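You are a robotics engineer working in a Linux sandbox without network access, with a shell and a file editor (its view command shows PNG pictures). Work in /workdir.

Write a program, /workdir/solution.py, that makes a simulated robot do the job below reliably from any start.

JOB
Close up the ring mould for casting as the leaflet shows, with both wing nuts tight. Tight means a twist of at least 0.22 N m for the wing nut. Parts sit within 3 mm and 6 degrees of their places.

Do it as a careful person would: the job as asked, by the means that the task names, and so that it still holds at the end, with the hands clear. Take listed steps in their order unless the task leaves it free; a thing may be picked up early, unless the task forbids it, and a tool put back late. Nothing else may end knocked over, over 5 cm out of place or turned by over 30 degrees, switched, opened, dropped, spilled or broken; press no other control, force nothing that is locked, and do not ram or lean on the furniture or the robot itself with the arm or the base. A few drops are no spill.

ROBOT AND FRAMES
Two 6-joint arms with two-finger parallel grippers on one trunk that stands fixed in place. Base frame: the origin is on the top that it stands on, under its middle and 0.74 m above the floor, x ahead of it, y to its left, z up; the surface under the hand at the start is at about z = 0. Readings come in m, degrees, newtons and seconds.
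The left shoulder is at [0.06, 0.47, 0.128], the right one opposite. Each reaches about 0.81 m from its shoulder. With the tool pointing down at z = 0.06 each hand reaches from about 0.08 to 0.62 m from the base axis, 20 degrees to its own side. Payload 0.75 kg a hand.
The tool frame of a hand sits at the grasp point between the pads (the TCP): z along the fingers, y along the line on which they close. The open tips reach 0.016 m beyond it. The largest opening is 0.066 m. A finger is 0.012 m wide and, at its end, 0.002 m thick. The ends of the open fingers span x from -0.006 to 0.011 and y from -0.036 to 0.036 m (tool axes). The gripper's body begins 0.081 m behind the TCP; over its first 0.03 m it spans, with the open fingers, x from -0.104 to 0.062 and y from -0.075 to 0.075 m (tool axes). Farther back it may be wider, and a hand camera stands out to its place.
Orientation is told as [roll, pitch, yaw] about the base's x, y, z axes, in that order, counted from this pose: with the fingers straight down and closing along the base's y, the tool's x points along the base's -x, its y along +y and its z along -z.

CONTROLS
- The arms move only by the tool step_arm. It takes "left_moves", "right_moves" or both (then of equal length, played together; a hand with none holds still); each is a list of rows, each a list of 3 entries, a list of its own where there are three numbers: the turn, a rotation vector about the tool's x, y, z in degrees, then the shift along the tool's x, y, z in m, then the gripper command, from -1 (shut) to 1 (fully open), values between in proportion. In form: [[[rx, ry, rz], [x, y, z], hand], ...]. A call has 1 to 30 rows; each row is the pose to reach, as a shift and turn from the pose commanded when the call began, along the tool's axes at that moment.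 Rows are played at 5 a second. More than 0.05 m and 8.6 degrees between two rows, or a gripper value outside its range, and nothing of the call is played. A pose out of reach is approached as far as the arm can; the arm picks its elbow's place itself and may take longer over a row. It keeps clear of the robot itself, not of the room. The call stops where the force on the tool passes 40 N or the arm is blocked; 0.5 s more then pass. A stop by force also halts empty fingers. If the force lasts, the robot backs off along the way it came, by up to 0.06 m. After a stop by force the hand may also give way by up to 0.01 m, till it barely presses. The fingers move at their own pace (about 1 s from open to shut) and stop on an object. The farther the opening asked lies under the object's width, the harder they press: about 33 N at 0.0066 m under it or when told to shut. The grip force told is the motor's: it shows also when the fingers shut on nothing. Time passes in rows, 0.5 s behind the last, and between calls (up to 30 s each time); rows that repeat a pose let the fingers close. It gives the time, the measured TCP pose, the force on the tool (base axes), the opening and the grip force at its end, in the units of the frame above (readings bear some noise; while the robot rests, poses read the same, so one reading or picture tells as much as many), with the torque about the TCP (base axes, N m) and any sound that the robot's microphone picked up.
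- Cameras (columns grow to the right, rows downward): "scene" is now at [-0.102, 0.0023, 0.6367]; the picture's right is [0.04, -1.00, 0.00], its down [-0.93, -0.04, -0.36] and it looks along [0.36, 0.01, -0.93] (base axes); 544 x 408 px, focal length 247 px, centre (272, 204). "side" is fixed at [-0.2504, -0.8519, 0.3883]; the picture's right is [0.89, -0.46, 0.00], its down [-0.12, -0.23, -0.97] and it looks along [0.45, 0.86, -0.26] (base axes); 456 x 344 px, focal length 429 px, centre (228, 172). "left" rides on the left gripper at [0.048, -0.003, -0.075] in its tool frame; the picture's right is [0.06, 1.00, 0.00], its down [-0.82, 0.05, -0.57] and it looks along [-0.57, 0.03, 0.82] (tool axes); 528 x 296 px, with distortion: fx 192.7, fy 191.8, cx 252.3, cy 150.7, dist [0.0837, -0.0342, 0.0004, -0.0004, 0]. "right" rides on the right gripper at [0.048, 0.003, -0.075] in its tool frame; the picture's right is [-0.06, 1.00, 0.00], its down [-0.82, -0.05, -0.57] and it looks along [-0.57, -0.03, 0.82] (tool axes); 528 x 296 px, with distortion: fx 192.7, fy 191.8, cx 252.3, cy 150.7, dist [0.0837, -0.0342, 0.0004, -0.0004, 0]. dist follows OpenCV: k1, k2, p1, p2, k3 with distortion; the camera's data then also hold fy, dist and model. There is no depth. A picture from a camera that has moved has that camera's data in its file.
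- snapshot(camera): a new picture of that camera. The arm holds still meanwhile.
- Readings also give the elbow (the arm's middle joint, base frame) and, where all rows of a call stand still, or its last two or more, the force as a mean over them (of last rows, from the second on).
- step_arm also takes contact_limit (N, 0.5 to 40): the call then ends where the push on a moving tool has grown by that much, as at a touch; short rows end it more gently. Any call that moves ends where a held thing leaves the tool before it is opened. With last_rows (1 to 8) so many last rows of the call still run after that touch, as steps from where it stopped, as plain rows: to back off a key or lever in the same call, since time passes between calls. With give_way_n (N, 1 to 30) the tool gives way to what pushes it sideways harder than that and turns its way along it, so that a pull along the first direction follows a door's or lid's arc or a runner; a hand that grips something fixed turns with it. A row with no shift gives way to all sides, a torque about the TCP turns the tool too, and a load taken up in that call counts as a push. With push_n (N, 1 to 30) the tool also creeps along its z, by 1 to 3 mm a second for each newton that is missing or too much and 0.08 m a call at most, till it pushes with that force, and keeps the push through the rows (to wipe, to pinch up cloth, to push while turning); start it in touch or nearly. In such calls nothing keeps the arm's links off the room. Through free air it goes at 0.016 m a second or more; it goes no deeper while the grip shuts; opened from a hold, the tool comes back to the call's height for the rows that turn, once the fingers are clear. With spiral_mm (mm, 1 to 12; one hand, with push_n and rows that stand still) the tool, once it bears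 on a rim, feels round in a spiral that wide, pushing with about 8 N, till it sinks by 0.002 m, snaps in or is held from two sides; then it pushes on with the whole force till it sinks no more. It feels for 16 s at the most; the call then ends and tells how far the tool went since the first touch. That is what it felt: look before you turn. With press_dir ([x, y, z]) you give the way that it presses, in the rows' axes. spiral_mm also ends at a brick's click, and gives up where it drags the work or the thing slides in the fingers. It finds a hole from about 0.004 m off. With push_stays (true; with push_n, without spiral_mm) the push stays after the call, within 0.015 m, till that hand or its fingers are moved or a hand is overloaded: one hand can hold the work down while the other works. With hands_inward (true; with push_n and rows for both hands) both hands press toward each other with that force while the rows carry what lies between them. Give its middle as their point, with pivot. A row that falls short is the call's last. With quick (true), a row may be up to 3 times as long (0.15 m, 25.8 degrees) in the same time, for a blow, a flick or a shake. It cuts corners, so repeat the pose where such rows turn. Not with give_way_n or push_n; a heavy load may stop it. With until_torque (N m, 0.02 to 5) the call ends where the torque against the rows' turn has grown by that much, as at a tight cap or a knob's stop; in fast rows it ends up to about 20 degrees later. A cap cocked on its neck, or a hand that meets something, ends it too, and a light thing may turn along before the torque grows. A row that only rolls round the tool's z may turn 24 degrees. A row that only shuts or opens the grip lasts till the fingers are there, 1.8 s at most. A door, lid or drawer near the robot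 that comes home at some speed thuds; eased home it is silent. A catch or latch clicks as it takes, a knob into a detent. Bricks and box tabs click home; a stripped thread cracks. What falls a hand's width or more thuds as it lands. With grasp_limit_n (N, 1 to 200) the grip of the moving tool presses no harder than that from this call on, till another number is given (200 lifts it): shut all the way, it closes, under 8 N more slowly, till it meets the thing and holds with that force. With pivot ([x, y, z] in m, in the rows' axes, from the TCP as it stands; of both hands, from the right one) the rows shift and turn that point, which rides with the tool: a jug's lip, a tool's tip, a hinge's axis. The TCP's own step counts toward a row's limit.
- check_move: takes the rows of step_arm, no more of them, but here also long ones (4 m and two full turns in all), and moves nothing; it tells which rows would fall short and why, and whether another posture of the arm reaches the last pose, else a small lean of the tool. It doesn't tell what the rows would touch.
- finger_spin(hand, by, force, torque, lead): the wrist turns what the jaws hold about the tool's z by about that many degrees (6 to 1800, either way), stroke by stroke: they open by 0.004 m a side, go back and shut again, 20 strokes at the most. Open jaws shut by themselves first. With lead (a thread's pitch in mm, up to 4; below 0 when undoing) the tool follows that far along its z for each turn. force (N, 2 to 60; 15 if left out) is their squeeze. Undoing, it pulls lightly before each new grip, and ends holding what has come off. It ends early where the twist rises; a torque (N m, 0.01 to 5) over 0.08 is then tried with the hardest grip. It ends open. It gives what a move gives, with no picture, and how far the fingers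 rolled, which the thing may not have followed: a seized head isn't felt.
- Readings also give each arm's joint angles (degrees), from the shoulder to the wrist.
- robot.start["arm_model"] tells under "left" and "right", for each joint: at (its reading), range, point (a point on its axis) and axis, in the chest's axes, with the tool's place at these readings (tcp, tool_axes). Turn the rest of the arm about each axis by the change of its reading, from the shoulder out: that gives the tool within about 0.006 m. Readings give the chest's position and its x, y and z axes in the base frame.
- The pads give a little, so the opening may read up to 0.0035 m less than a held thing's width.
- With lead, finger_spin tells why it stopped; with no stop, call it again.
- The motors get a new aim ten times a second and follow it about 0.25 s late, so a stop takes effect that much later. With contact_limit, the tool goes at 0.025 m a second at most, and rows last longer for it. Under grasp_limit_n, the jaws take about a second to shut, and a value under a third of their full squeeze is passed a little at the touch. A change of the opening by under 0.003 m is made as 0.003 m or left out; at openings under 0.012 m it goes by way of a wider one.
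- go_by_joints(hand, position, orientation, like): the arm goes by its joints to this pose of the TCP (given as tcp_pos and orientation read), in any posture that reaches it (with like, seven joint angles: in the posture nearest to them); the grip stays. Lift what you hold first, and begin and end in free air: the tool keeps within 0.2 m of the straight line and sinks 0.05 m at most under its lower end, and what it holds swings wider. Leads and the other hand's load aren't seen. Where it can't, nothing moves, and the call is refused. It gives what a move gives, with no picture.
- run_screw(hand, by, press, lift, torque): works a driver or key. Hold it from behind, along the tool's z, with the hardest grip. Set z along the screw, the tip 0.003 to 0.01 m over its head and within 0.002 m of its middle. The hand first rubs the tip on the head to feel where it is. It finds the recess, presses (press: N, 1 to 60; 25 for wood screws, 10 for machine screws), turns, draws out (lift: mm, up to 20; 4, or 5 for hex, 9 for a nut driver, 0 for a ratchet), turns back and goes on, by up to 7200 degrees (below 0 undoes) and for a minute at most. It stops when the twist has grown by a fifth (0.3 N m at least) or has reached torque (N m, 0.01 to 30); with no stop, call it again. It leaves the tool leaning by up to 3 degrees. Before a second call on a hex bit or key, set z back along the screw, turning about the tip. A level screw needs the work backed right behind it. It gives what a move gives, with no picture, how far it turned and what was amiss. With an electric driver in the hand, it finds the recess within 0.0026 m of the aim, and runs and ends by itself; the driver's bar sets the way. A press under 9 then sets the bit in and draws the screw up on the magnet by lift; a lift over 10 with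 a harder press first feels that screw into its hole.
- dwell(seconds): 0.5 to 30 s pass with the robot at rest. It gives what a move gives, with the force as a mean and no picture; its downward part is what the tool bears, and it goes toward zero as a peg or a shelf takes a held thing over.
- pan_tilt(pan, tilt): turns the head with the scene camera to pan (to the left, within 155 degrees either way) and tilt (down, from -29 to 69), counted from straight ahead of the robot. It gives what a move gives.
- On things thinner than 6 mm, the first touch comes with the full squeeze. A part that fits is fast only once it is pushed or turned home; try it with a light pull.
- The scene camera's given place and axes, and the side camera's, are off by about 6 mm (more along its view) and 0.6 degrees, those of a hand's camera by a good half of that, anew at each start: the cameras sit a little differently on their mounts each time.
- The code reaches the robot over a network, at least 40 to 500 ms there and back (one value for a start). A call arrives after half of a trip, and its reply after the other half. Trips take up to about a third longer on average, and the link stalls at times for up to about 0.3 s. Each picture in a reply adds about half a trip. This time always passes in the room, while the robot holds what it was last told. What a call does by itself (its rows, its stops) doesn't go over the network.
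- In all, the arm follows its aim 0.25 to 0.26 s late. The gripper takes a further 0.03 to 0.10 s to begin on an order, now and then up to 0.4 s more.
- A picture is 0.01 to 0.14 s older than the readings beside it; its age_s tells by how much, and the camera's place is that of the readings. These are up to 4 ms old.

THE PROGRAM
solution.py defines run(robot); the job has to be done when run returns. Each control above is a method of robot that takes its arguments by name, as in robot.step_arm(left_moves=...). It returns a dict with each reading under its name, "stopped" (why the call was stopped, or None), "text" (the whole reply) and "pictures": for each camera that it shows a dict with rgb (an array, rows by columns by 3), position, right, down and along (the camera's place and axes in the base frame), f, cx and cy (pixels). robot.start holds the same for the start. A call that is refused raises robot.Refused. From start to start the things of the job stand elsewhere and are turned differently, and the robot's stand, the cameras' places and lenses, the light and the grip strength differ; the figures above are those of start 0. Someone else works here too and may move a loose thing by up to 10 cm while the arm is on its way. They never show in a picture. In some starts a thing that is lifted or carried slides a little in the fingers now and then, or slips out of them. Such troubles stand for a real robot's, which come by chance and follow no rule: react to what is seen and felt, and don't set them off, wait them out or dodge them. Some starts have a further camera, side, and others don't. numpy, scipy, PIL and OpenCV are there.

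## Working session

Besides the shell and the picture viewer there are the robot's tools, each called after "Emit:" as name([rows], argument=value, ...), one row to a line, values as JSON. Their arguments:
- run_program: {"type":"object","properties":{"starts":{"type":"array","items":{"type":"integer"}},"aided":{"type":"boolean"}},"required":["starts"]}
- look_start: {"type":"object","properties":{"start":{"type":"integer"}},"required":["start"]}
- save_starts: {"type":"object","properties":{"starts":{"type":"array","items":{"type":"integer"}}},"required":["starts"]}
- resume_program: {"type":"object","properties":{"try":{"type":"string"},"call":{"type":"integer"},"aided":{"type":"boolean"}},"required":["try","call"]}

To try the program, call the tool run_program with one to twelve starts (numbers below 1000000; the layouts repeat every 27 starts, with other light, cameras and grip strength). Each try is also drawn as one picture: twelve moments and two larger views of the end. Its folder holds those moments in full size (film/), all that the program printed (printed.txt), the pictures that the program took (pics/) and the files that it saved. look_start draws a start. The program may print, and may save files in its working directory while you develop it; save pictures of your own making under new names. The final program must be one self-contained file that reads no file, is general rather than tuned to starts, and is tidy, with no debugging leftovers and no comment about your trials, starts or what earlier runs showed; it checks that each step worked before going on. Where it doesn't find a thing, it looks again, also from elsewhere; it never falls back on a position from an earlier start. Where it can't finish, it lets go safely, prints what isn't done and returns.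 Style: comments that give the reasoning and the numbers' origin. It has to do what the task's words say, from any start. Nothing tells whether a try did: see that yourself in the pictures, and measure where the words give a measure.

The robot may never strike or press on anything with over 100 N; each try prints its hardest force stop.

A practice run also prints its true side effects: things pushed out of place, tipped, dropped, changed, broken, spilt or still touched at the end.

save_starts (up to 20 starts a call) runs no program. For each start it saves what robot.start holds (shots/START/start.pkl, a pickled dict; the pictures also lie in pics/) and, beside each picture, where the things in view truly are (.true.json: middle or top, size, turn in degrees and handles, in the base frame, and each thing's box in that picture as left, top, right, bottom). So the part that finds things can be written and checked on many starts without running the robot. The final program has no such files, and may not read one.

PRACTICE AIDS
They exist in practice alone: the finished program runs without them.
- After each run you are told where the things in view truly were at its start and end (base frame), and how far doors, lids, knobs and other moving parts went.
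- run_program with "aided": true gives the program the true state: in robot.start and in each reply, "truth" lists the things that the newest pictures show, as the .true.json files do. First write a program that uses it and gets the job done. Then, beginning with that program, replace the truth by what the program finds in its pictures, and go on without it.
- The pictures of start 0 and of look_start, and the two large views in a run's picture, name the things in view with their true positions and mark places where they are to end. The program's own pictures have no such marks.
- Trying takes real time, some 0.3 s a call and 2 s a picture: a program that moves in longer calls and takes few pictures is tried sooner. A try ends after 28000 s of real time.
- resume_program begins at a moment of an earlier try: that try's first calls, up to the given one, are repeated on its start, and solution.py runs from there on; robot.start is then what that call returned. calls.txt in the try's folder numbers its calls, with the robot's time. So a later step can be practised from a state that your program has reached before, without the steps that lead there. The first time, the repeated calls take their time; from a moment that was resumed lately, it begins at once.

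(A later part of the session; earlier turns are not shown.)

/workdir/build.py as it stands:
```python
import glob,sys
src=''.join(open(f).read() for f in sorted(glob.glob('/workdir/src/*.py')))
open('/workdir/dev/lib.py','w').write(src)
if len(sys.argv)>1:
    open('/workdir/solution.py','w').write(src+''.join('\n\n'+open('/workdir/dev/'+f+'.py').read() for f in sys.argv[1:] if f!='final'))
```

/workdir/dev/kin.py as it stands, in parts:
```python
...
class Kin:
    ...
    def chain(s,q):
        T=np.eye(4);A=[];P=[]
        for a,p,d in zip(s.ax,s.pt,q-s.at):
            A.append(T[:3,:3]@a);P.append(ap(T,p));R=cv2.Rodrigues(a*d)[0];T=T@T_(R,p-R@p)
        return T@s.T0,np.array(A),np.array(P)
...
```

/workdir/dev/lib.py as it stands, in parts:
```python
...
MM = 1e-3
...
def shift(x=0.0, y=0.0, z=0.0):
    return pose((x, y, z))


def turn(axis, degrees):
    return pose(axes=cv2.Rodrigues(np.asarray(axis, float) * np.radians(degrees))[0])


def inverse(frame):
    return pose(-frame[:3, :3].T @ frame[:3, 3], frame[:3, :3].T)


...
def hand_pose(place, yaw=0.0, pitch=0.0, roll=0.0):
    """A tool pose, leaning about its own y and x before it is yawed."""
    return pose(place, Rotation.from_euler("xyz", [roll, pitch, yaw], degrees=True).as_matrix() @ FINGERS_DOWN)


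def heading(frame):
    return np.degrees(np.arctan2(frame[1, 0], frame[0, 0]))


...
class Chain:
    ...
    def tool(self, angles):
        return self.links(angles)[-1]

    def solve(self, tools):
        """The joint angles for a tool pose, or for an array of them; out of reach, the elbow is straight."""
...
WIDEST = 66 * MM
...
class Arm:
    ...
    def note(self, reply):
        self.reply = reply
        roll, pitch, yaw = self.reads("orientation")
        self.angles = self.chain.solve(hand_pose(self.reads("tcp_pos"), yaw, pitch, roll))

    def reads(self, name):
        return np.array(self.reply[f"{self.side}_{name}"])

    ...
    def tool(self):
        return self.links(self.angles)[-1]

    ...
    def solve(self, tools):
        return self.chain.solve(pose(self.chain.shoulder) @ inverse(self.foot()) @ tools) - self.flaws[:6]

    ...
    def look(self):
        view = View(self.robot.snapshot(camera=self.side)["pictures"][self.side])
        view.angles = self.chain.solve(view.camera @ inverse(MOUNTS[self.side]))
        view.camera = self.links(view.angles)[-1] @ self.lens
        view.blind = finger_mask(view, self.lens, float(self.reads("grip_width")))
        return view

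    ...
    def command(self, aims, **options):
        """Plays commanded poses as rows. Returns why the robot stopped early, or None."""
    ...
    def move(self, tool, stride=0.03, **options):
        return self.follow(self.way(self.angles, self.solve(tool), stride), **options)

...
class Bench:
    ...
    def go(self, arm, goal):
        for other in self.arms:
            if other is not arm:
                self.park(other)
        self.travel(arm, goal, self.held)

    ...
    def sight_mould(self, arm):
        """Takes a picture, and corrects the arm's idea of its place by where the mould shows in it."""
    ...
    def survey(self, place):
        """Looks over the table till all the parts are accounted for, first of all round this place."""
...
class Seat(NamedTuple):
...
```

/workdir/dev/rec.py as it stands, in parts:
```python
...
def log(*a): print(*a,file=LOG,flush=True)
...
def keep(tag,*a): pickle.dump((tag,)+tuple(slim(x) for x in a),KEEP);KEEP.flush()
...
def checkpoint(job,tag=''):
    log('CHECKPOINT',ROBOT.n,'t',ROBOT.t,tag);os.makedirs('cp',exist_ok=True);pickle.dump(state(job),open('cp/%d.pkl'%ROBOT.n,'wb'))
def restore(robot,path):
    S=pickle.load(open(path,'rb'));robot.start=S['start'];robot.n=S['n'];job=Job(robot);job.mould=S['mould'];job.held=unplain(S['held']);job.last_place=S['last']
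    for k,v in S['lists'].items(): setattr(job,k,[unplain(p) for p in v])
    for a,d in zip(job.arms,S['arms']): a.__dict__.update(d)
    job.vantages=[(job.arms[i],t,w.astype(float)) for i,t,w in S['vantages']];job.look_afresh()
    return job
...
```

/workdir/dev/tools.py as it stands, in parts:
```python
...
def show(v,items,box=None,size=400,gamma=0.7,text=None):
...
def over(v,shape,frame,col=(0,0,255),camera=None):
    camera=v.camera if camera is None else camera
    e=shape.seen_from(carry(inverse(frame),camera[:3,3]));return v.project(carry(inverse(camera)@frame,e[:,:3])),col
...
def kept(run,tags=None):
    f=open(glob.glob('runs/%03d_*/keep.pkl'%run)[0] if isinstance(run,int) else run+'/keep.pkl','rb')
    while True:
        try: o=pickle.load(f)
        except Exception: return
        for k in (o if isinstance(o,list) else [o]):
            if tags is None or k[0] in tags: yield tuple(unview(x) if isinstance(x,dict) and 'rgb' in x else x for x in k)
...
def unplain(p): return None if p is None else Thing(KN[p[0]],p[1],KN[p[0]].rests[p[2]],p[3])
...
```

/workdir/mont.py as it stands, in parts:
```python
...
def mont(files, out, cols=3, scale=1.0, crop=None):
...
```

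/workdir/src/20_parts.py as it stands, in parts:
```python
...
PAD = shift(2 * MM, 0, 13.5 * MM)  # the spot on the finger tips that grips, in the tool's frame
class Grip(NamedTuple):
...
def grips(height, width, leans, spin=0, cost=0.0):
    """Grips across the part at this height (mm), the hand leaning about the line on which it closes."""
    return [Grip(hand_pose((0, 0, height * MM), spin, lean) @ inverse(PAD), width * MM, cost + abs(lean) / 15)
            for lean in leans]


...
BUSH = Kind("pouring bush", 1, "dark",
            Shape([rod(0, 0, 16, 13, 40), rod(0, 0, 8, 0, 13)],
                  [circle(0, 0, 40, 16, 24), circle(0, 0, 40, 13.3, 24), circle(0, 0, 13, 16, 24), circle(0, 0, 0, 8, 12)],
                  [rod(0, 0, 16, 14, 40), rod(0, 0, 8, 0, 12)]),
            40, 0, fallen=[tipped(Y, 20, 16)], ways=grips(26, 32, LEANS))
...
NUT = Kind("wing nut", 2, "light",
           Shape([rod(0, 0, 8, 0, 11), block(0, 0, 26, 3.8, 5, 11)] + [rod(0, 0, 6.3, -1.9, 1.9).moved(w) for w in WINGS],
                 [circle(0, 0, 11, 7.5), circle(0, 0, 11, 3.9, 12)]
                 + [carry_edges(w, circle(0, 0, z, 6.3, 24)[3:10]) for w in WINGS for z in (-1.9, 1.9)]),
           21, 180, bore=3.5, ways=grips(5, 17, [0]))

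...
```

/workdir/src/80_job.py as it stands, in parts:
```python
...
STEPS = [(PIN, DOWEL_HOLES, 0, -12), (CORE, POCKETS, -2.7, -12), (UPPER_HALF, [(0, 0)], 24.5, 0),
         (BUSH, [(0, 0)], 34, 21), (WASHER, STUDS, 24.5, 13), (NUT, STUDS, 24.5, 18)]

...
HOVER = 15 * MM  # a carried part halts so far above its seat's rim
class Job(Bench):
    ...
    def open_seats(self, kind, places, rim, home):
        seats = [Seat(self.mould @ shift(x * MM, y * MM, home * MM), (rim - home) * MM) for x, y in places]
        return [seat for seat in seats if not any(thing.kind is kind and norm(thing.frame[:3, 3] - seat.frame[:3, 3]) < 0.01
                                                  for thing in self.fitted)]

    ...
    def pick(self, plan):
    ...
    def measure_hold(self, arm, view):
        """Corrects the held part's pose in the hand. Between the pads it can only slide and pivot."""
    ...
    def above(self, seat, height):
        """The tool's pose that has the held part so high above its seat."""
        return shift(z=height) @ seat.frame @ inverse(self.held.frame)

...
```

```bash
cd /workdir && ls runs/016_start9 runs/016_start9/cp start0/pics && for s in 0 9 10 11; do tail -n 4 runs/016_start$s/log.txt; done; tail -n 5 runs/016_start9/calls.txt | cut -c1-300; cat shots/9/pics/*scene*.true.json | head -c 2500
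```

```text
runs/016_start9:
calls.txt
cp
film
film.png
keep.pkl
log.pkl
log.txt
pics
printed.txt
solution.py

runs/016_start9/cp:
135.pkl
163.pkl
187.pkl
218.pkl
263.pkl
298.pkl
335.pkl
365.pkl
37.pkl
67.pkl
94.pkl

start0/pics:
000_left.json
000_left.png
000_right.json
000_right.png
000_scene.json
000_scene.png
000_side.json
000_side.png
  sight left [ 0.05  0.03  0.03  0.41 -0.51 -0.56] sh 0.92 mk 0.27
  seat [ 0.   -0.   -0.   -0.23  0.01 -3.57] sh 0.50 mk 0.61 T[-1.  -0.  -0.5] tilt 0 yaw -79.0 t 774.9
CHECKPOINT 374 t 774.9 before nuts
END t 774.9 calls 374 real 2446 cpu 209
  sight left [-0.1   0.02  0.   -0.09 -0.65 -0.47] sh 0.98 mk 0.21
  seat [ 0.94 -0.46 -0.   -0.35 -0.38 -1.48] sh 0.96 mk 0.59 T[-0.   0.  -0.5] tilt 0 yaw -43.0 t 834.5
CHECKPOINT 365 t 834.5 before nuts
END t 834.5 calls 365 real 2522 cpu 215
  sight left [ 0.07  0.01 -0.01  0.41  0.31 -0.06] sh 0.85 mk 0.35
  seat [-0.48  0.21 -0.    0.13  0.2  -3.68] sh 1.00 mk 0.60 T[ 1.   0.  -0.5] tilt 0 yaw -161.0 t 753.9
CHECKPOINT 337 t 753.9 before nuts
END t 753.9 calls 337 real 2382 cpu 211
  sight left [-0.08  0.02  0.    0.34 -0.23 -0.28] sh 0.96 mk 0.25
  seat [ 0.05  0.11  0.    0.24 -0.25 -4.12] sh 1.00 mk 0.62 T[-0.  -1.  -0.5] tilt 0 yaw 92.0 t 721.9
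CHECKPOINT 381 t 721.9 before nuts
END t 721.9 calls 381 real 2432 cpu 210
361 828.6 s step_arm
362 830.0 s step_arm
363 831.9 s step_arm
364 834.5 s step_arm
365 835.3 s snapshot
{"time_s": 0.0, "things": [{"name": "dowel pin", "centre": [0.049, 0.141, 0.016], "size": [0.01, 0.01, 0.032], "yaw": -43.0, "tilt": 0, "foot_top_z": [0.0, 0.032]}, {"name": "dowel pin", "centre": [0.195, 0.259, 0.016], "size": [0.01, 0.01, 0.032], "yaw": 125.0, "tilt": 0, "foot_top_z": [0.0, 0.032], "box": [171, 189, 178, 196]}, {"name": "slot core", "centre": [0.344, 0.188, 0.015], "size": [0.038, 0.016, 0.029], "yaw": -122.0, "tilt": 0, "foot_top_z": [0.0, 0.029], "box": [199, 140, 215, 154]}, {"name": "slot core", "centre": [0.169, 0.213, 0.015], "size": [0.038, 0.016, 0.029], "yaw": -154.0, "tilt": 0, "foot_top_z": [0.0, 0.029], "box": [184, 193, 197, 211]}, {"name": "slot core", "centre": [0.41, 0.278, 0.015], "size": [0.038, 0.016, 0.029], "yaw": -152.0, "tilt": 0, "foot_top_z": [0.0, 0.029], "box": [174, 121, 186, 137]}, {"name": "slot core", "centre": [0.353, 0.103, 0.015], "size": [0.038, 0.016, 0.029], "yaw": 110.0, "tilt": 0, "foot_top_z": [0.0, 0.029], "box": [229, 138, 244, 151]}, {"name": "upper mould half", "centre": [0.23, -0.233, 0.017], "size": [0.192, 0.106, 0.034], "yaw": -126.0, "tilt": 0, "foot_top_z": [0.0, 0.034], "box": [315, 153, 395, 219]}, {"name": "pouring bush", "centre": [0.263, 0.188, 0.02], "size": [0.032, 0.032, 0.04], "yaw": 22.0, "tilt": 0, "foot_top_z": [0.0, 0.04], "box": [196, 161, 210, 176]}, {"name": "thick washer", "centre": [0.049, 0.095, 0.003], "size": [0.024, 0.024, 0.005], "yaw": -72.0, "tilt": 0, "foot_top_z": [0.0, 0.005], "box": [228, 243, 238, 253]}, {"name": "thick washer", "centre": [0.341, -0.011, 0.003], "size": [0.024, 0.024, 0.005], "yaw":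 49.0, "tilt": 0, "foot_top_z": [0.0, 0.005], "box": [271, 147, 279, 155]}, {"name": "wing nut", "centre": [0.112, -0.007, 0.011], "size": [0.041, 0.018, 0.021], "yaw": -133.0, "tilt": 0, "foot_top_z": [0.0, 0.021], "box": [267, 217, 280, 229]}, {"name": "wing nut", "centre": [-0.002, -0.138, 0.011], "size": [0.041, 0.018, 0.021], "yaw": 137.0, "tilt": 0, "foot_top_z": [0.0, 0.021], "box": [322, 262, 334, 275]}, {"name": "mould leaflet", "centre": [0.493, 0.011, 0.133], "size": [0.42, 0.193, 0.265], "yaw": -87.0, "tilt": 0, "foot_top_z": [0.0, 0.265], "box": [176, 11, 352, 137]}, {"name": "dowel holder", "centre": [0.256, 0.32, 0.008], "size": [0.17, 0.05, 0.016], "yaw": -90.0, "tilt": 0, "foot_top_z": [0.0, 0.016], "box": [124, 165, 190, 184]}, {"name": "aluminium ingot", "centre": [0.501, 0.395, 0.016], "size": [0.18, 0.052, 0.032], "yaw": 3.0, "tilt": 0, "foot_t
```

View /workdir/start0/pics/000_scene.png

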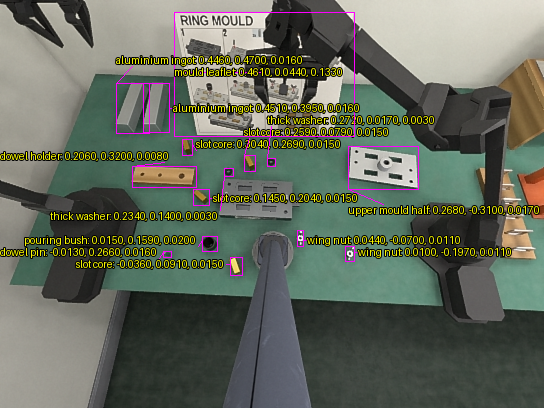

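```bash
cd /workdir && python3 - <<'E'
import re
p='src/20_parts.py';s=open(p).read()
s=s.replace("21, 180, bore=3.5, ways=grips(5, 17, [0]))","21, 180, bore=3.5, ways=[Grip(hand_pose((0, 0, 5 * MM + PAD[2, 3])), 17 * MM, 0)])")
s=s.replace("(BUSH, [(0, 0)], 34, 21)","(BUSH, [(0, 0)], 34, 20)")
open(p,'w').write(s)
p='src/80_job.py';s=open(p).read()
s=s.replace("(BUSH, [(0, 0)], 34, 21)","(BUSH, [(0, 0)], 34, 20)")
open(p,'w').write(s)
E
cat > dev/n1.py <<'E'
def nuts(job):
    return [t for t in ROBOT.truth or [] if t['name']=='wing nut']
def st(job,arm,seat,tag):
    log(tag,'off',(arm.tool@HOLD)[:3,3]*1e3-seat.frame[:3,3]*1e3,'j6 %.1f'%np.degrees(arm.angles[5]),'w',arm.reads('grip_width'),'F',arm.reads('contact_force'),'T',arm.reads('torque'),'n',ROBOT.n)
def roll(arm,by,step=12,**o):
    n=int(np.ceil(abs(by)/step));g=2*arm.opening/WIDEST-1
    rows=[[[0,0,by*k/n],[0,0,0],g] for k in range(1,n+1)]
    arm.note(arm.robot.step_arm(**{arm.side+'_moves':rows+rows[-1:]},**o));arm.aim=arm.aim@turn(Z,by)
    return arm.reply['stopped']
def main(robot):
    global HOLD
    job=restore(robot,'/workdir/runs/016_start9/cp/365.pkl')
    step=STEPS[5];job.survey(job.last_place)
    plan=job.plan([t for t in job.loose if t.kind is NUT],job.open_seats(*step))
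    job.pick(plan);arm,seat=plan.arm,plan.seat
    log('j6 range',np.degrees([arm.chain.low[5],arm.chain.high[5]]))
    # start with joint 6 low
    opts=[seat._replace(frame=seat.frame@turn(Z,a)) for a in range(0,360,15)]
    q=[np.degrees(arm.solve(job.above(s,s.depth))[5]) for s in opts];log(np.array(q))
    seat=opts[int(np.argmin(np.abs(np.array(q)+120)))]
    job.go(arm,job.above(seat,seat.depth+HOVER));HOLD=job.held.frame
    job.measure_hold(arm,job.sight_mould(arm));HOLD=job.held.frame
    checkpoint(job,'hover')
    for h in (9,5,2): arm.move(job.above(seat,seat.depth+h*MM),0.004,rest=1);st(job,arm,seat,'h%d'%h)
    for k in range(4):
        arm.command([shift(z=-1.5*MM)@arm.aim]*2);st(job,arm,seat,'down')
    keep('v',arm.look());log(nuts(job))
    for k in range(4):
        roll(arm,60);st(job,arm,seat,'roll');keep('v',arm.look());log(nuts(job))
    log(arm.reply['text'])
    checkpoint(job,'first stroke')
E
python3 build.py rec hooks n1 && cat runs/016_start9/printed.txt | tail -n 5
```

```text
(no output)
```

Emit:
resume_program(try="016_start9", call=365, aided=true)

```text
start 9: the program ran to its end; ended at 893 s after 32 calls; force stops 0; side effects: md nut1 is still touched; picture: runs/018_start9/film.png
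truly, at the start (base frame, m): dowel pin middle [0.049, 0.141, 0.016], turned -43.0 degrees; dowel pin middle [0.195, 0.259, 0.016], turned 125.0 degrees; slot core middle [0.344, 0.188, 0.015], turned -122.0 degrees; slot core middle [0.169, 0.213, 0.015], turned -154.0 degrees; slot core middle [0.41, 0.278, 0.015], turned -152.0 degrees; slot core middle [0.353, 0.103, 0.015], turned 110.0 degrees; upper mould half middle [0.23, -0.233, 0.017], turned -126.0 degrees; pouring bush middle [0.263, 0.188, 0.02], turned 22.0 degrees; thick washer middle [0.049, 0.095, 0.003], turned -72.0 degrees; thick washer middle [0.341, -0.011, 0.003], turned 49.0 degrees; wing nut middle [0.112, -0.007, 0.011], turned -133.0 degrees; wing nut middle [-0.002, -0.138, 0.011], turned 137.0 degrees; mould leaflet middle [0.493, 0.011, 0.133], turned -87.0 degrees; dowel holder middle [0.256, 0.32, 0.008], turned -90.0 degrees; aluminium ingot middle [0.501, 0.395, 0.016], turned 3.0 degrees; aluminium ingot middle [0.496, 0.47, 0.016], turned -2.0 degrees
truly, at the end (base frame, m): dowel pin middle [0.233, 0.129, 0.028], turned 77.0 degrees; dowel pin middle [0.159, -0.029, 0.028], turned -82.0 degrees; slot core middle [0.224, 0.085, 0.027], turned -90.0 degrees; slot core middle [0.168, 0.085, 0.027], turned 90.0 degrees; slot core middle [0.168, 0.015, 0.027], turned 90.0 degrees; slot core middle [0.224, 0.015, 0.027], turned 90.0 degrees; upper mould half middle [0.196, 0.049, 0.041], turned -90.0 degrees; pouring bush middle [0.196, 0.049, 0.064], turned 172.0 degrees; thick washer middle [0.196, 0.129, 0.039], turned -43.0 degrees; thick washer middle [0.196, -0.03, 0.039], turned -71.0 degrees; wing nut middle [0.067, 0.056, 0.011], turned -135.0 degrees; wing nut middle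 [0.196, -0.029, 0.058], turned 157.0 degrees; dowel holder middle [0.256, 0.32, 0.008], turned -90.0 degrees; mould leaflet middle [0.493, 0.011, 0.133], turned -87.0 degrees; aluminium ingot middle [0.496, 0.47, 0.016], turned -2.0 degrees; aluminium ingot middle [0.501, 0.395, 0.016], turned 3.0 degrees
```

```bash
cd /workdir && cat runs/018_start9/log.txt | cut -c1-900; cat runs/018_start9/printed.txt | tail -n 20
```

```text
CHECKPOINT 365 t 0 
PLAN wing nut right -6.7 cost 0.0 open 31 nut(1,-138)0.82 -> [198.26 -29.25  42.04] 0.1s
  take_in right [ 0.   -0.14  0.06] 2/2 0.1s []
  again [ 0.   -0.05 -1.03 -0.13  0.35 -0.4 ] sh 0.93 mk 0.52 from plan [ 0.   -0.05 -0.7  -0.37  2.46 -0.4 ] T[-0.3 -1.6  0.9] tilt 0 yaw 137.0
  picked 0.0165 24.1 hold [ 0.07 -0.03 -0.15  0.08 -0.    0.21]
j6 range [-174.97  175.03]
[  74.28   59.27   44.26   29.26   14.27   -0.73  -15.71  -30.7   -45.68  -60.66  -75.65  -90.63 -105.61 -120.6  -135.6  -150.6  -165.6   179.39  164.38  149.37  134.35
  119.33  104.31   89.3 ]
  sight right [-0.08 -0.21 -0.02 -0.19 -0.17 -0.7 ] sh 1.00 mk 0.21
  hold [ 0.22 -0.65 -0.76  0.48  0.    0.22] ['[-0.65  0.48  0.22] 0.73 0.21', '[-1.89  0.01  0.67] 0.71 0.20'] 0.0165 T[-0.6 -1.3  0. ] tilt 0 yaw 15.0
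CHECKPOINT 381 t 872.5 hover
h9 off [-2.1   0.94 14.62] j6 -119.3 w 0.0165 F [ 0.4 -0.1  1.6] T [-0.12  0.07  0.02] n 382
h5 off [-0.03 -0.8  11.48] j6 -118.9 w 0.0165 F [-0.3  0.2  2.1] T [-0.13 -0.01  0.08] n 383
h2 off [-0.53 -0.35  8.35] j6 -119.4 w 0.0165 F [-1.2 -4.4  0.1] T [-0.11  0.    0.03] n 384
down off [-0.31  1.03  7.58] j6 -119.4 w 0.0156 F [-1.8 -2.7  0.6] T [-0.13  0.02 -0.01] n 385
down off [-0.01  0.94  6.87] j6 -119.5 w 0.0156 F [-1.  -3.5  3.3] T [-0.14  0.   -0.02] n 386
down off [0.11 1.48 6.89] j6 -119.5 w 0.0156 F [-1.6 -2.4  4.4] T [-0.17  0.05  0.01] n 387
down off [0.65 2.89 6.83] j6 -119.5 w 0.0156 F [ 0.8 -0.9  8.3] T [-0.14  0.08  0.02] n 388
[{'name': 'wing nut', 'centre': [0.067, 0.056, 0.011], 'size': [0.041, 0.018, 0.021], 'yaw': -135.0, 'tilt': 0, 'foot_top_z': [0.0, 0.021]}, {'name': 'wing nut', 'centre': [0.201, -0.026, 0.059], 'size': [0.041, 0.018, 0.021], 'yaw': 39.0, 'tilt': 0, 'foot_top_z': [0.048, 0.07]}]
roll off [2.18 2.74 6.54] j6 -59.2 w 0.0156 F [-0.8 -2.6  3.8] T [ 0.12 -0.04  0.01] n 390
[{'name': 'wing nut', 'centre': [0.067, 0.056, 0.011], 'size': [0.041, 0.018, 0.021], 'yaw': -135.0, 'tilt': 0, 'foot_top_z': [0.0, 0.021]}, {'name': 'wing nut', 'centre': [0.201, -0.031, 0.059], 'size': [0.041, 0.018, 0.021], 'yaw': -21.0, 'tilt': 2, 'foot_top_z': [0.048, 0.07]}]
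roll off [2.96 2.29 6.62] j6 0.5 w 0.0156 F [0.7 0.4 7.6] T [-0.17  0.02  0.05] n 392
[{'name': 'wing nut', 'centre': [0.067, 0.056, 0.011], 'size': [0.041, 0.018, 0.021], 'yaw': -135.0, 'tilt': 0, 'foot_top_z': [0.0, 0.021]}, {'name': 'wing nut', 'centre': [0.198, -0.032, 0.059], 'size': [0.041, 0.018, 0.021], 'yaw': -81.0, 'tilt': 2, 'foot_top_z': [0.048, 0.07]}]
roll off [2.73 2.14 6.2 ] j6 60.1 w 0.0156 F [-0.5 -2.6 10.8] T [-0.01 -0.05  0.07] n 394
[{'name': 'wing nut', 'centre': [0.067, 0.056, 0.011], 'size': [0.041, 0.018, 0.021], 'yaw': -135.0, 'tilt': 0, 'foot_top_z': [0.0, 0.021]}, {'name': 'wing nut', 'centre': [0.196, -0.029, 0.058], 'size': [0.041, 0.018, 0.021], 'yaw': -143.0, 'tilt': 0, 'foot_top_z': [0.048, 0.069]}]
roll off [ 1.96 -0.6   5.83] j6 120.1 w 0.0156 F [-1.9 -8.7  8.4] T [0.01 0.04 0.05] n 396
[{'name': 'wing nut', 'centre': [0.067, 0.056, 0.011], 'size': [0.041, 0.018, 0.021], 'yaw': -135.0, 'tilt': 0, 'foot_top_z': [0.0, 0.021]}, {'name': 'wing nut', 'centre': [0.196, -0.029, 0.058], 'size': [0.041, 0.018, 0.021], 'yaw': 157.0, 'tilt': 0, 'foot_top_z': [0.048, 0.069]}]
t: 892.0
left_tcp_pos: [0.2561, 0.4747, 0.256]
left_orientation: [3.6, 0.0, -1.7]
left_contact_force: [0.7, 0.0, -0.1]
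left_torque: [0.01, -0.01, 0.04]
left_grip_width: 0.0324
left_gripper_force: 0.1
left_joint angles: [2.3, -30.5, 0.0, 113.2, -3.6, 97.5, 0.1]
left_elbow: [-0.041, 0.474, 0.4168]
right_tcp_pos: [0.2008, -0.036, 0.0636]
right_orientation: [-0.9, -1.6, -47.3]
right_contact_force: [-1.9, -8.7, 8.4]
right_torque: [0.01, 0.04, 0.05]
right_grip_width: 0.0156
right_gripper_force: 24.2
right_joint angles: [72.4, 25.5, 0.0, 86.0, -0.9, 70.1, 119.9]
right_elbow: [0.1148, -0.296, 0.373]
right joints allow a turn about the tool's z of: [50.0, -290.0]
chest position: [0.0001, 0.0001, 0.1281]
chest axes: [[1.0, 0.0, 0.0001], [0.0, 1.0, 0.0], [-0.0001, 0.0, 1.0]]
head pan, tilt: [0.0, 68.8]
CHECKPOINT 397 t 892.0 first stroke
END t 892.0 calls 397 real 67 cpu 3 MB 155
```

```bash
cd /workdir && cat > dev/t40.py <<'E'
from tools import *
run=sys.argv[1]
ims=[]
for k in kept(run,('held','v')):
    if k[0]=='held':
        v=k[1];lens=k[2];h=unplain(k[3])
        if k[8] is not None: ims.append(show(k[8],[over(k[8],NUT.shape,h.frame,camera=lens)],(200,90,110,110),400,text='first'))
        ims.append(show(v,[over(v,NUT.shape,h.frame,camera=lens)],(200,90,110,110),400,text='held'))
    else: ims.append(show(k[1],[over(k[1],NUT.shape,h.frame,camera=lens)],(200,90,110,110),400))
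cv2.imwrite('v/a.png',mont(ims,4))
E
cat mont.py; python3 dev/t40.py runs/018_start9
```

```text
import sys, cv2, numpy as np
def mont(files, out, cols=3, scale=1.0, crop=None):
    ims=[]
    for f in files:
        im=cv2.imread(f) if isinstance(f,str) else f
        if crop: im=im[crop[1]:crop[3],crop[0]:crop[2]]
        im=cv2.resize(im,None,fx=scale,fy=scale,interpolation=cv2.INTER_CUBIC)
        if isinstance(f,str): cv2.putText(im,f[-28:],(3,12),0,0.4,(0,255,255),1)
        ims.append(im)
    h=max(i.shape[0] for i in ims); w=max(i.shape[1] for i in ims)
    rows=(len(ims)+cols-1)//cols
    M=np.zeros((rows*h,cols*w,3),np.uint8)
    for k,im in enumerate(ims):
        M[k//cols*h:k//cols*h+im.shape[0],k%cols*w:k%cols*w+im.shape[1]]=im
    cv2.imwrite(out,M)
if __name__=='__main__':
    mont(sys.argv[4:],sys.argv[1],int(sys.argv[2]),float(sys.argv[3]))Traceback (most recent call last):
  File "/workdir/dev/t40.py", line 10, in <module>
    cv2.imwrite('v/a.png',mont(ims,4))
                          ~~~~^^^^^^^
  File "/workdir/mont.py", line 15, in mont
    cv2.imwrite(out,M)
    ~~~~~~~~~~~^^^^^^^
cv2.error: OpenCV(4.12.0) :-1: error: (-5:Bad argument) in function 'imwrite'
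> Overload resolution failed:
>  - Expected 'filename' to be a str or path-like object
>  - Expected 'filename' to be a str or path-like object
```

```bash
cd /workdir && sed -i "s#cv2.imwrite('v/a.png',mont(ims,4))#mont(ims,'v/a.png',4)#" dev/t40.py && python3 dev/t40.py runs/018_start9
```

```text
(no output)
```

View /workdir/v/a.png

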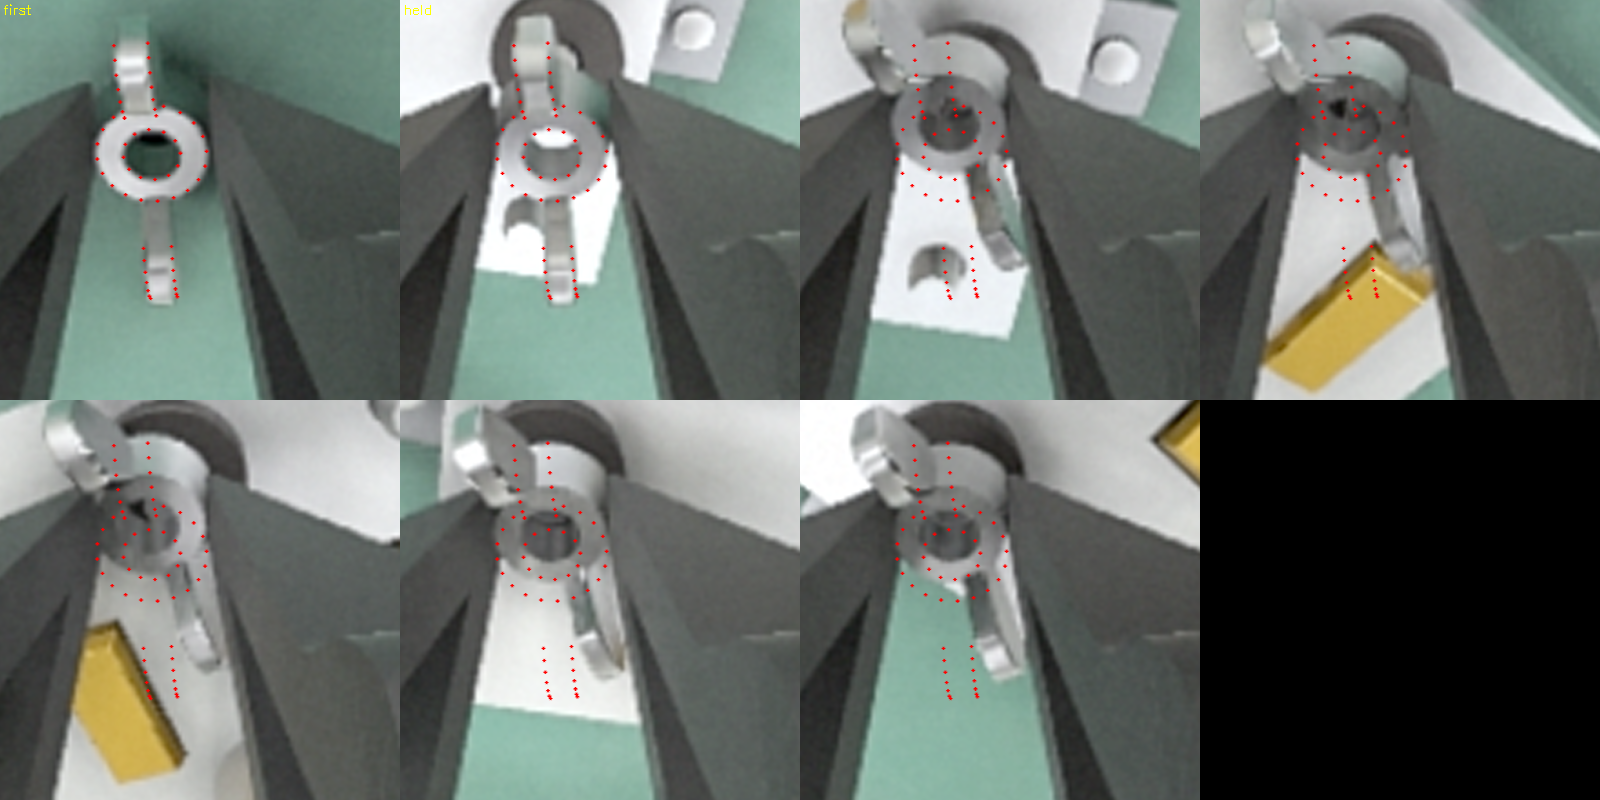

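```bash
cd /workdir && python3 - <<'E'
s=open('dev/n1.py').read()
s=s.replace("""'n',ROBOT.n)""","""'n',ROBOT.n)
    keep('v',arm.look());log('      ',[(t['centre'],t['yaw'],t['tilt'],t['foot_top_z']) for t in nuts(job) if t['centre'][2]>0.03])""")
s=s.replace("    keep('v',arm.look());log(nuts(job))\n","").replace(";keep('v',arm.look());log(nuts(job))","").replace("    log(arm.reply['text'])\n","")
open('dev/n1.py','w').write(s)
E
python3 build.py rec hooks n1
```

```text
(no output)
```

Emit:
resume_program(try="016_start9", call=365, aided=true)

```text
start 9: the program ran to its end; ended at 896 s after 38 calls; force stops 0; side effects: md nut1 is still touched; picture: runs/019_start9/film.png
truly, at the start (base frame, m): dowel pin middle [0.049, 0.141, 0.016], turned -43.0 degrees; dowel pin middle [0.195, 0.259, 0.016], turned 125.0 degrees; slot core middle [0.344, 0.188, 0.015], turned -122.0 degrees; slot core middle [0.169, 0.213, 0.015], turned -154.0 degrees; slot core middle [0.41, 0.278, 0.015], turned -152.0 degrees; slot core middle [0.353, 0.103, 0.015], turned 110.0 degrees; upper mould half middle [0.23, -0.233, 0.017], turned -126.0 degrees; pouring bush middle [0.263, 0.188, 0.02], turned 22.0 degrees; thick washer middle [0.049, 0.095, 0.003], turned -72.0 degrees; thick washer middle [0.341, -0.011, 0.003], turned 49.0 degrees; wing nut middle [0.112, -0.007, 0.011], turned -133.0 degrees; wing nut middle [-0.002, -0.138, 0.011], turned 137.0 degrees; mould leaflet middle [0.493, 0.011, 0.133], turned -87.0 degrees; dowel holder middle [0.256, 0.32, 0.008], turned -90.0 degrees; aluminium ingot middle [0.501, 0.395, 0.016], turned 3.0 degrees; aluminium ingot middle [0.496, 0.47, 0.016], turned -2.0 degrees
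truly, at the end (base frame, m): dowel pin middle [0.233, 0.129, 0.028], turned 77.0 degrees; dowel pin middle [0.159, -0.029, 0.028], turned -82.0 degrees; slot core middle [0.224, 0.085, 0.027], turned -90.0 degrees; slot core middle [0.168, 0.085, 0.027], turned 90.0 degrees; slot core middle [0.168, 0.015, 0.027], turned 90.0 degrees; slot core middle [0.224, 0.015, 0.027], turned 90.0 degrees; upper mould half middle [0.196, 0.049, 0.041], turned -90.0 degrees; pouring bush middle [0.196, 0.049, 0.064], turned 172.0 degrees; thick washer middle [0.196, 0.129, 0.039], turned -43.0 degrees; thick washer middle [0.196, -0.03, 0.039], turned -71.0 degrees; wing nut middle [0.067, 0.056, 0.011], turned -135.0 degrees; wing nut middle [0.192, -0.027, 0.059], turned 158.0 degrees; dowel holder middle [0.256, 0.32, 0.008], turned -90.0 degrees; mould leaflet middle [0.493, 0.011, 0.133], turned -87.0 degrees; aluminium ingot middle [0.496, 0.47, 0.016], turned -2.0 degrees; aluminium ingot middle [0.501, 0.395, 0.016], turned 3.0 degrees
```

```bash
cd /workdir && cat runs/019_start9/log.txt | cut -c1-300; python3 dev/t40.py runs/019_start9
```

```text
CHECKPOINT 365 t 0 
PLAN wing nut right -6.7 cost 0.0 open 31 nut(1,-138)0.82 -> [198.26 -29.25  42.04] 0.1s
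  take_in right [ 0.   -0.13  0.06] 2/2 0.1s []
  again [ 0.04 -0.1  -0.66 -0.31  0.35 -0.38] sh 0.86 mk 0.48 from plan [ 0.04 -0.1  -0.81 -0.49  2.51 -0.38] T[-0.2 -1.7  0.9] tilt 0 yaw 137.0
  picked 0.0165 24.0 hold [ 0.11 -0.04 -0.04  0.33 -0.01 -0.41]
j6 range [-174.97  175.03]
[  74.12   59.11   44.1    29.11   14.12   -0.87  -15.84  -30.82  -45.79  -60.75  -75.73  -90.7  -105.68 -120.67 -135.66 -150.66 -165.67  179.31  164.29  149.26  134.23
  119.2   104.17   89.14]
  sight right [-0.06 -0.21 -0.02 -0.29 -0.02 -0.63] sh 1.00 mk 0.22
  hold [ 0.07 -0.1  -1.02  0.4   0.02  0.35] ['[-0.1   0.4   0.35] 0.69 0.22', '[-0.59  0.1   0.71] 0.69 0.22'] 0.0165 T[-0.5 -1.1 -0.5] tilt 0 yaw 15.0
CHECKPOINT 381 t 872.8 hover
h9 off [ 0.81 -0.38 14.89] j6 -120.0 w 0.0165 F [-0.2 -1.6  1.4] T [-0.13  0.    0.04] n 382
       [([0.196, -0.031, 0.067], 15.0, 1, [0.056, 0.078])]
h5 off [-0.36  1.1  12.54] j6 -119.2 w 0.0165 F [1.5 2.2 1.3] T [-0.13 -0.01  0.01] n 384
       [([0.195, -0.029, 0.065], 14.0, 0, [0.054, 0.075])]
h2 off [-0.    0.2   8.62] j6 -119.4 w 0.0165 F [0.  0.9 2.4] T [-0.12 -0.01  0.04] n 386
       [([0.196, -0.03, 0.061], 14.0, 0, [0.05, 0.071])]
down off [0.19 0.12 7.11] j6 -119.4 w 0.0156 F [0.2 0.2 1.5] T [-0.17  0.03 -0.01] n 388
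       [([0.2, -0.03, 0.059], 40.0, 0, [0.048, 0.07])]
down off [0.29 0.02 6.81] j6 -119.5 w 0.0156 F [0.2 0.5 6.9] T [-0.16  0.04 -0.02] n 390
       [([0.2, -0.03, 0.059], 39.0, 1, [0.048, 0.07])]
down off [0.51 0.39 6.63] j6 -119.5 w 0.0156 F [ 0.2 -1.4  9.6] T [-0.15  0.08  0.03] n 392
       [([0.2, -0.029, 0.059], 39.0, 2, [0.047, 0.07])]
down off [1.   0.52 6.43] j6 -119.6 w 0.0156 F [ 0.5 -1.7 10.8] T [-0.16  0.07 -0.02] n 394
       [([0.2, -0.029, 0.059], 38.0, 3, [0.047, 0.071])]
roll off [2.07 0.27 6.04] j6 -59.6 w 0.0156 F [0.7 0.  7.8] T [-0.09  0.01 -0.01] n 396
       [([0.2, -0.033, 0.059], -22.0, 5, [0.046, 0.071])]
roll off [ 1.87 -0.84  6.32] j6 0.1 w 0.0156 F [-0.8 -2.9  8.8] T [ 0.01 -0.03  0.04] n 398
       [([0.197, -0.035, 0.059], -82.0, 5, [0.046, 0.071])]
roll off [-0.06 -0.51  6.12] j6 60.0 w 0.0156 F [-2.6 -3.8  9.2] T [ 0.03 -0.02  0.03] n 400
       [([0.192, -0.032, 0.059], -142.0, 5, [0.046, 0.071])]
roll off [-1.26  1.14  5.85] j6 120.5 w 0.0156 F [-1.2 -3.7  6.7] T [-0.04  0.04 -0.01] n 402
       [([0.192, -0.027, 0.059], 158.0, 5, [0.046, 0.071])]
CHECKPOINT 403 t 895.8 first stroke
END t 895.8 calls 403 real 70 cpu 3 MB 155
```

```bash
cd /workdir && python3 - <<'E'
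s=open('dev/n1.py').read()
s=s.replace("    step=STEPS[5];","    NUT.grips=grips(4.5,17,[0])\n    step=STEPS[5];").replace("for k in range(4):\n        arm.command([shift(z=-1.5*MM)","for k in range(5):\n        arm.command([shift(z=-1*MM)")
open('dev/n1.py','w').write(s)
E
python3 build.py rec hooks n1
```

```text
(no output)
```

Emit:
resume_program(try="016_start9", call=365, aided=true)

```text
start 9: the program ran to its end; ended at 897 s after 40 calls; force stops 0; side effects: md nut1 is still touched; picture: runs/020_start9/film.png
truly, at the start (base frame, m): dowel pin middle [0.049, 0.141, 0.016], turned -43.0 degrees; dowel pin middle [0.195, 0.259, 0.016], turned 125.0 degrees; slot core middle [0.344, 0.188, 0.015], turned -122.0 degrees; slot core middle [0.169, 0.213, 0.015], turned -154.0 degrees; slot core middle [0.41, 0.278, 0.015], turned -152.0 degrees; slot core middle [0.353, 0.103, 0.015], turned 110.0 degrees; upper mould half middle [0.23, -0.233, 0.017], turned -126.0 degrees; pouring bush middle [0.263, 0.188, 0.02], turned 22.0 degrees; thick washer middle [0.049, 0.095, 0.003], turned -72.0 degrees; thick washer middle [0.341, -0.011, 0.003], turned 49.0 degrees; wing nut middle [0.112, -0.007, 0.011], turned -133.0 degrees; wing nut middle [-0.002, -0.138, 0.011], turned 137.0 degrees; mould leaflet middle [0.493, 0.011, 0.133], turned -87.0 degrees; dowel holder middle [0.256, 0.32, 0.008], turned -90.0 degrees; aluminium ingot middle [0.501, 0.395, 0.016], turned 3.0 degrees; aluminium ingot middle [0.496, 0.47, 0.016], turned -2.0 degrees
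truly, at the end (base frame, m): dowel pin middle [0.233, 0.129, 0.028], turned 77.0 degrees; dowel pin middle [0.159, -0.029, 0.028], turned -82.0 degrees; slot core middle [0.224, 0.085, 0.027], turned -90.0 degrees; slot core middle [0.168, 0.085, 0.027], turned 90.0 degrees; slot core middle [0.168, 0.015, 0.027], turned 90.0 degrees; slot core middle [0.224, 0.015, 0.027], turned 90.0 degrees; upper mould half middle [0.196, 0.049, 0.041], turned -90.0 degrees; pouring bush middle [0.196, 0.049, 0.064], turned 172.0 degrees; thick washer middle [0.196, 0.129, 0.039], turned -43.0 degrees; thick washer middle [0.196, -0.03, 0.039], turned -71.0 degrees; wing nut middle [0.067, 0.056, 0.011], turned -135.0 degrees; wing nut middle [0.196, -0.029, 0.058], turned 158.0 degrees; dowel holder middle [0.256, 0.32, 0.008], turned -90.0 degrees; mould leaflet middle [0.493, 0.011, 0.133], turned -87.0 degrees; aluminium ingot middle [0.496, 0.47, 0.016], turned -2.0 degrees; aluminium ingot middle [0.501, 0.395, 0.016], turned 3.0 degrees
```

```bash
cd /workdir && cat runs/020_start9/log.txt | cut -c1-300; python3 dev/t40.py runs/020_start9
```

```text
CHECKPOINT 365 t 0 
PLAN wing nut right -7.0 cost 0.0 open 31 nut(1,-138)0.82 -> [198.26 -29.25  42.04] 0.1s
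  take_in right [ 0.   -0.14  0.06] 2/2 0.1s []
  again [-0.01 -0.03 -0.57 -0.3   0.39 -0.4 ] sh 0.88 mk 0.45 from plan [-0.01 -0.03 -0.33 -0.41  2.53 -0.4 ] T[-0.2 -1.7  0.9] tilt 0 yaw 137.0
  picked 0.0165 23.5 hold [-0.1   0.18 -0.12  0.94  0.01 -1.16]
j6 range [-174.97  175.03]
[-105.52 -120.56 -135.61 -150.67 -165.73  179.21  164.16  149.12  134.09  119.08  104.08   89.1    74.13   59.17   44.22   29.28   14.34   -0.6   -15.55  -30.51  -45.48
  -60.47  -75.47  -90.49]
  sight right [-0.05 -0.15 -0.04  0.1  -0.13 -0.37] sh 1.00 mk 0.14
  hold [ 0.14 -0.24 -0.58  0.66  0.05  0.01] ['[-0.24  0.66  0.01] 0.75 0.22', '[ 2.34  2.19 -1.85] 0.69 0.22'] 0.0165 T[-0.8 -1.1 -0.2] tilt 1 yaw 15.0
CHECKPOINT 381 t 872.3 hover
h9 off [-0.78  0.81 15.88] j6 -119.9 w 0.0165 F [-0.7  0.6  3.5] T [-0.08  0.09 -0.03] n 382
       [([0.195, -0.03, 0.068], 15.0, 0, [0.057, 0.078])]
h5 off [-0.11 -0.17 12.14] j6 -119.3 w 0.0165 F [-0.3  0.2  2.1] T [-0.13 -0.01  0.08] n 384
       [([0.195, -0.031, 0.064], 14.0, 0, [0.053, 0.075])]
h2 off [-0.12 -0.57  9.33] j6 -119.3 w 0.0165 F [0.2 0.9 1.4] T [-0.17 -0.01  0.02] n 386
       [([0.195, -0.031, 0.061], 14.0, 0, [0.05, 0.072])]
down off [-0.36 -0.25  7.22] j6 -119.3 w 0.0165 F [-0.3 -0.5  2.5] T [-0.16  0.02  0.02] n 388
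       [([0.196, -0.029, 0.058], 40.0, 0, [0.048, 0.069])]
down off [-1.33  1.26  6.97] j6 -119.4 w 0.0156 F [0.7 2.2 7.3] T [-0.07  0.09 -0.01] n 390
       [([0.196, -0.029, 0.058], 40.0, 0, [0.048, 0.069])]
down off [-1.21  1.29  6.99] j6 -119.4 w 0.0156 F [0.4 2.2 9.6] T [-0.14  0.07  0.01] n 392
       [([0.196, -0.029, 0.058], 39.0, 0, [0.048, 0.069])]
down off [-1.2   1.23  6.91] j6 -119.3 w 0.0156 F [-0.7  0.6 11.3] T [-0.16  0.1  -0.02] n 394
       [([0.196, -0.029, 0.058], 39.0, 0, [0.048, 0.069])]
down off [-1.2   1.23  6.91] j6 -119.3 w 0.0156 F [-0.6 -0.4 12.4] T [-0.18  0.06  0.01] n 396
       [([0.196, -0.029, 0.058], 39.0, 0, [0.048, 0.069])]
roll off [-0.72  2.13  6.65] j6 -60.3 w 0.0156 F [1.5 3.7 2.2] T [ 0.26 -0.18  0.1 ] n 398
       [([0.196, -0.029, 0.058], -21.0, 0, [0.048, 0.069])]
roll off [0.18 2.26 6.6 ] j6 -0.1 w 0.0156 F [ 3.8  9.4 -0.8] T [ 0.35 -0.13  0.03] n 400
       [([0.196, -0.029, 0.058], -82.0, 0, [0.047, 0.069])]
roll off [0.5  1.67 6.07] j6 59.9 w 0.0156 F [3.5 5.3 3.3] T [ 0.26 -0.13  0.02] n 402
       [([0.196, -0.029, 0.058], -142.0, 0, [0.047, 0.068])]
roll off [0.25 0.87 5.73] j6 119.8 w 0.0156 F [ 1.  -1.9  7.8] T [ 0.1  -0.03  0.01] n 404
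       [([0.196, -0.029, 0.058], 158.0, 0, [0.047, 0.068])]
CHECKPOINT 405 t 896.5 first stroke
END t 896.5 calls 405 real 76 cpu 3 MB 155
```

```bash
cd /workdir && cat > dev/n2.py <<'E'
def nuts(job):
    return [t for t in ROBOT.truth or [] if t['name']=='wing nut']
def st(job,arm,seat,tag,look=True):
    log(tag,'off',(arm.tool@HOLD)[:3,3]*1e3-seat.frame[:3,3]*1e3,'j6 %.1f'%np.degrees(arm.angles[5]),'w',arm.reads('grip_width'),'F',arm.reads('contact_force'),'T',arm.reads('torque'),'n',ROBOT.n)
    if look: keep('v',arm.look());log('      ',[(t['centre'],t['yaw'],t['tilt'],t['foot_top_z']) for t in nuts(job) if t['centre'][2]>0.03])
def roll(arm,by,step=12,**o):
    n=int(np.ceil(abs(by)/step));g=2*arm.opening/WIDEST-1
    rows=[[[0,0,by*k/n],[0,0,0],g] for k in range(1,n+1)]
    arm.note(arm.robot.step_arm(**{arm.side+'_moves':rows+rows[-1:]},**o));arm.aim=arm.aim@turn(Z,by)
    return arm.reply['stopped']
def main(robot):
    global HOLD
    job=restore(robot,'/workdir/runs/020_start9/cp/381.pkl');arm=job.arms[0];HOLD=job.held.frame
    seat=Seat(job.mould@shift(0,-.079,.018)@turn(Z,heading(inverse(job.mould)@arm.tool@HOLD)+DYAW),6.5*MM)
    arm.move(job.above(seat,seat.depth+HOVER))
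    for h in (9,5,3): arm.move(job.above(seat,seat.depth+h*MM),0.004,rest=1);st(job,arm,seat,'h%d'%h,h==3)
    for k in range(9):
        arm.command([shift(z=-.6*MM)@arm.aim]*2);st(job,arm,seat,'down')
    for k in range(2):
        roll(arm,60);st(job,arm,seat,'roll')
DYAW=-45
E
python3 build.py rec hooks n2
```

```text
(no output)
```

Emit:
resume_program(try="020_start9", call=381, aided=true)

```text
start 9: the program ran to its end; ended at 901 s after 27 calls; force stops 0; side effects: md nut1 is still touched; picture: runs/021_start9/film.png
truly, at the start (base frame, m): dowel pin middle [0.049, 0.141, 0.016], turned -43.0 degrees; dowel pin middle [0.195, 0.259, 0.016], turned 125.0 degrees; slot core middle [0.344, 0.188, 0.015], turned -122.0 degrees; slot core middle [0.169, 0.213, 0.015], turned -154.0 degrees; slot core middle [0.41, 0.278, 0.015], turned -152.0 degrees; slot core middle [0.353, 0.103, 0.015], turned 110.0 degrees; upper mould half middle [0.23, -0.233, 0.017], turned -126.0 degrees; pouring bush middle [0.263, 0.188, 0.02], turned 22.0 degrees; thick washer middle [0.049, 0.095, 0.003], turned -72.0 degrees; thick washer middle [0.341, -0.011, 0.003], turned 49.0 degrees; wing nut middle [0.112, -0.007, 0.011], turned -133.0 degrees; wing nut middle [-0.002, -0.138, 0.011], turned 137.0 degrees; mould leaflet middle [0.493, 0.011, 0.133], turned -87.0 degrees; dowel holder middle [0.256, 0.32, 0.008], turned -90.0 degrees; aluminium ingot middle [0.501, 0.395, 0.016], turned 3.0 degrees; aluminium ingot middle [0.496, 0.47, 0.016], turned -2.0 degrees
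truly, at the end (base frame, m): dowel pin middle [0.233, 0.129, 0.028], turned 77.0 degrees; dowel pin middle [0.159, -0.029, 0.028], turned -82.0 degrees; slot core middle [0.224, 0.085, 0.027], turned -90.0 degrees; slot core middle [0.168, 0.085, 0.027], turned 90.0 degrees; slot core middle [0.168, 0.015, 0.027], turned 90.0 degrees; slot core middle [0.224, 0.015, 0.027], turned 90.0 degrees; upper mould half middle [0.196, 0.049, 0.041], turned -90.0 degrees; pouring bush middle [0.196, 0.049, 0.064], turned 172.0 degrees; thick washer middle [0.196, 0.129, 0.039], turned -43.0 degrees; thick washer middle [0.196, -0.03, 0.039], turned -71.0 degrees; wing nut middle [0.067, 0.056, 0.011], turned -135.0 degrees; wing nut middle [0.196, -0.026, 0.059], turned -174.0 degrees; dowel holder middle [0.256, 0.32, 0.008], turned -90.0 degrees; mould leaflet middle [0.493, 0.011, 0.133], turned -87.0 degrees; aluminium ingot middle [0.496, 0.47, 0.016], turned -2.0 degrees; aluminium ingot middle [0.501, 0.395, 0.016], turned 3.0 degrees
```

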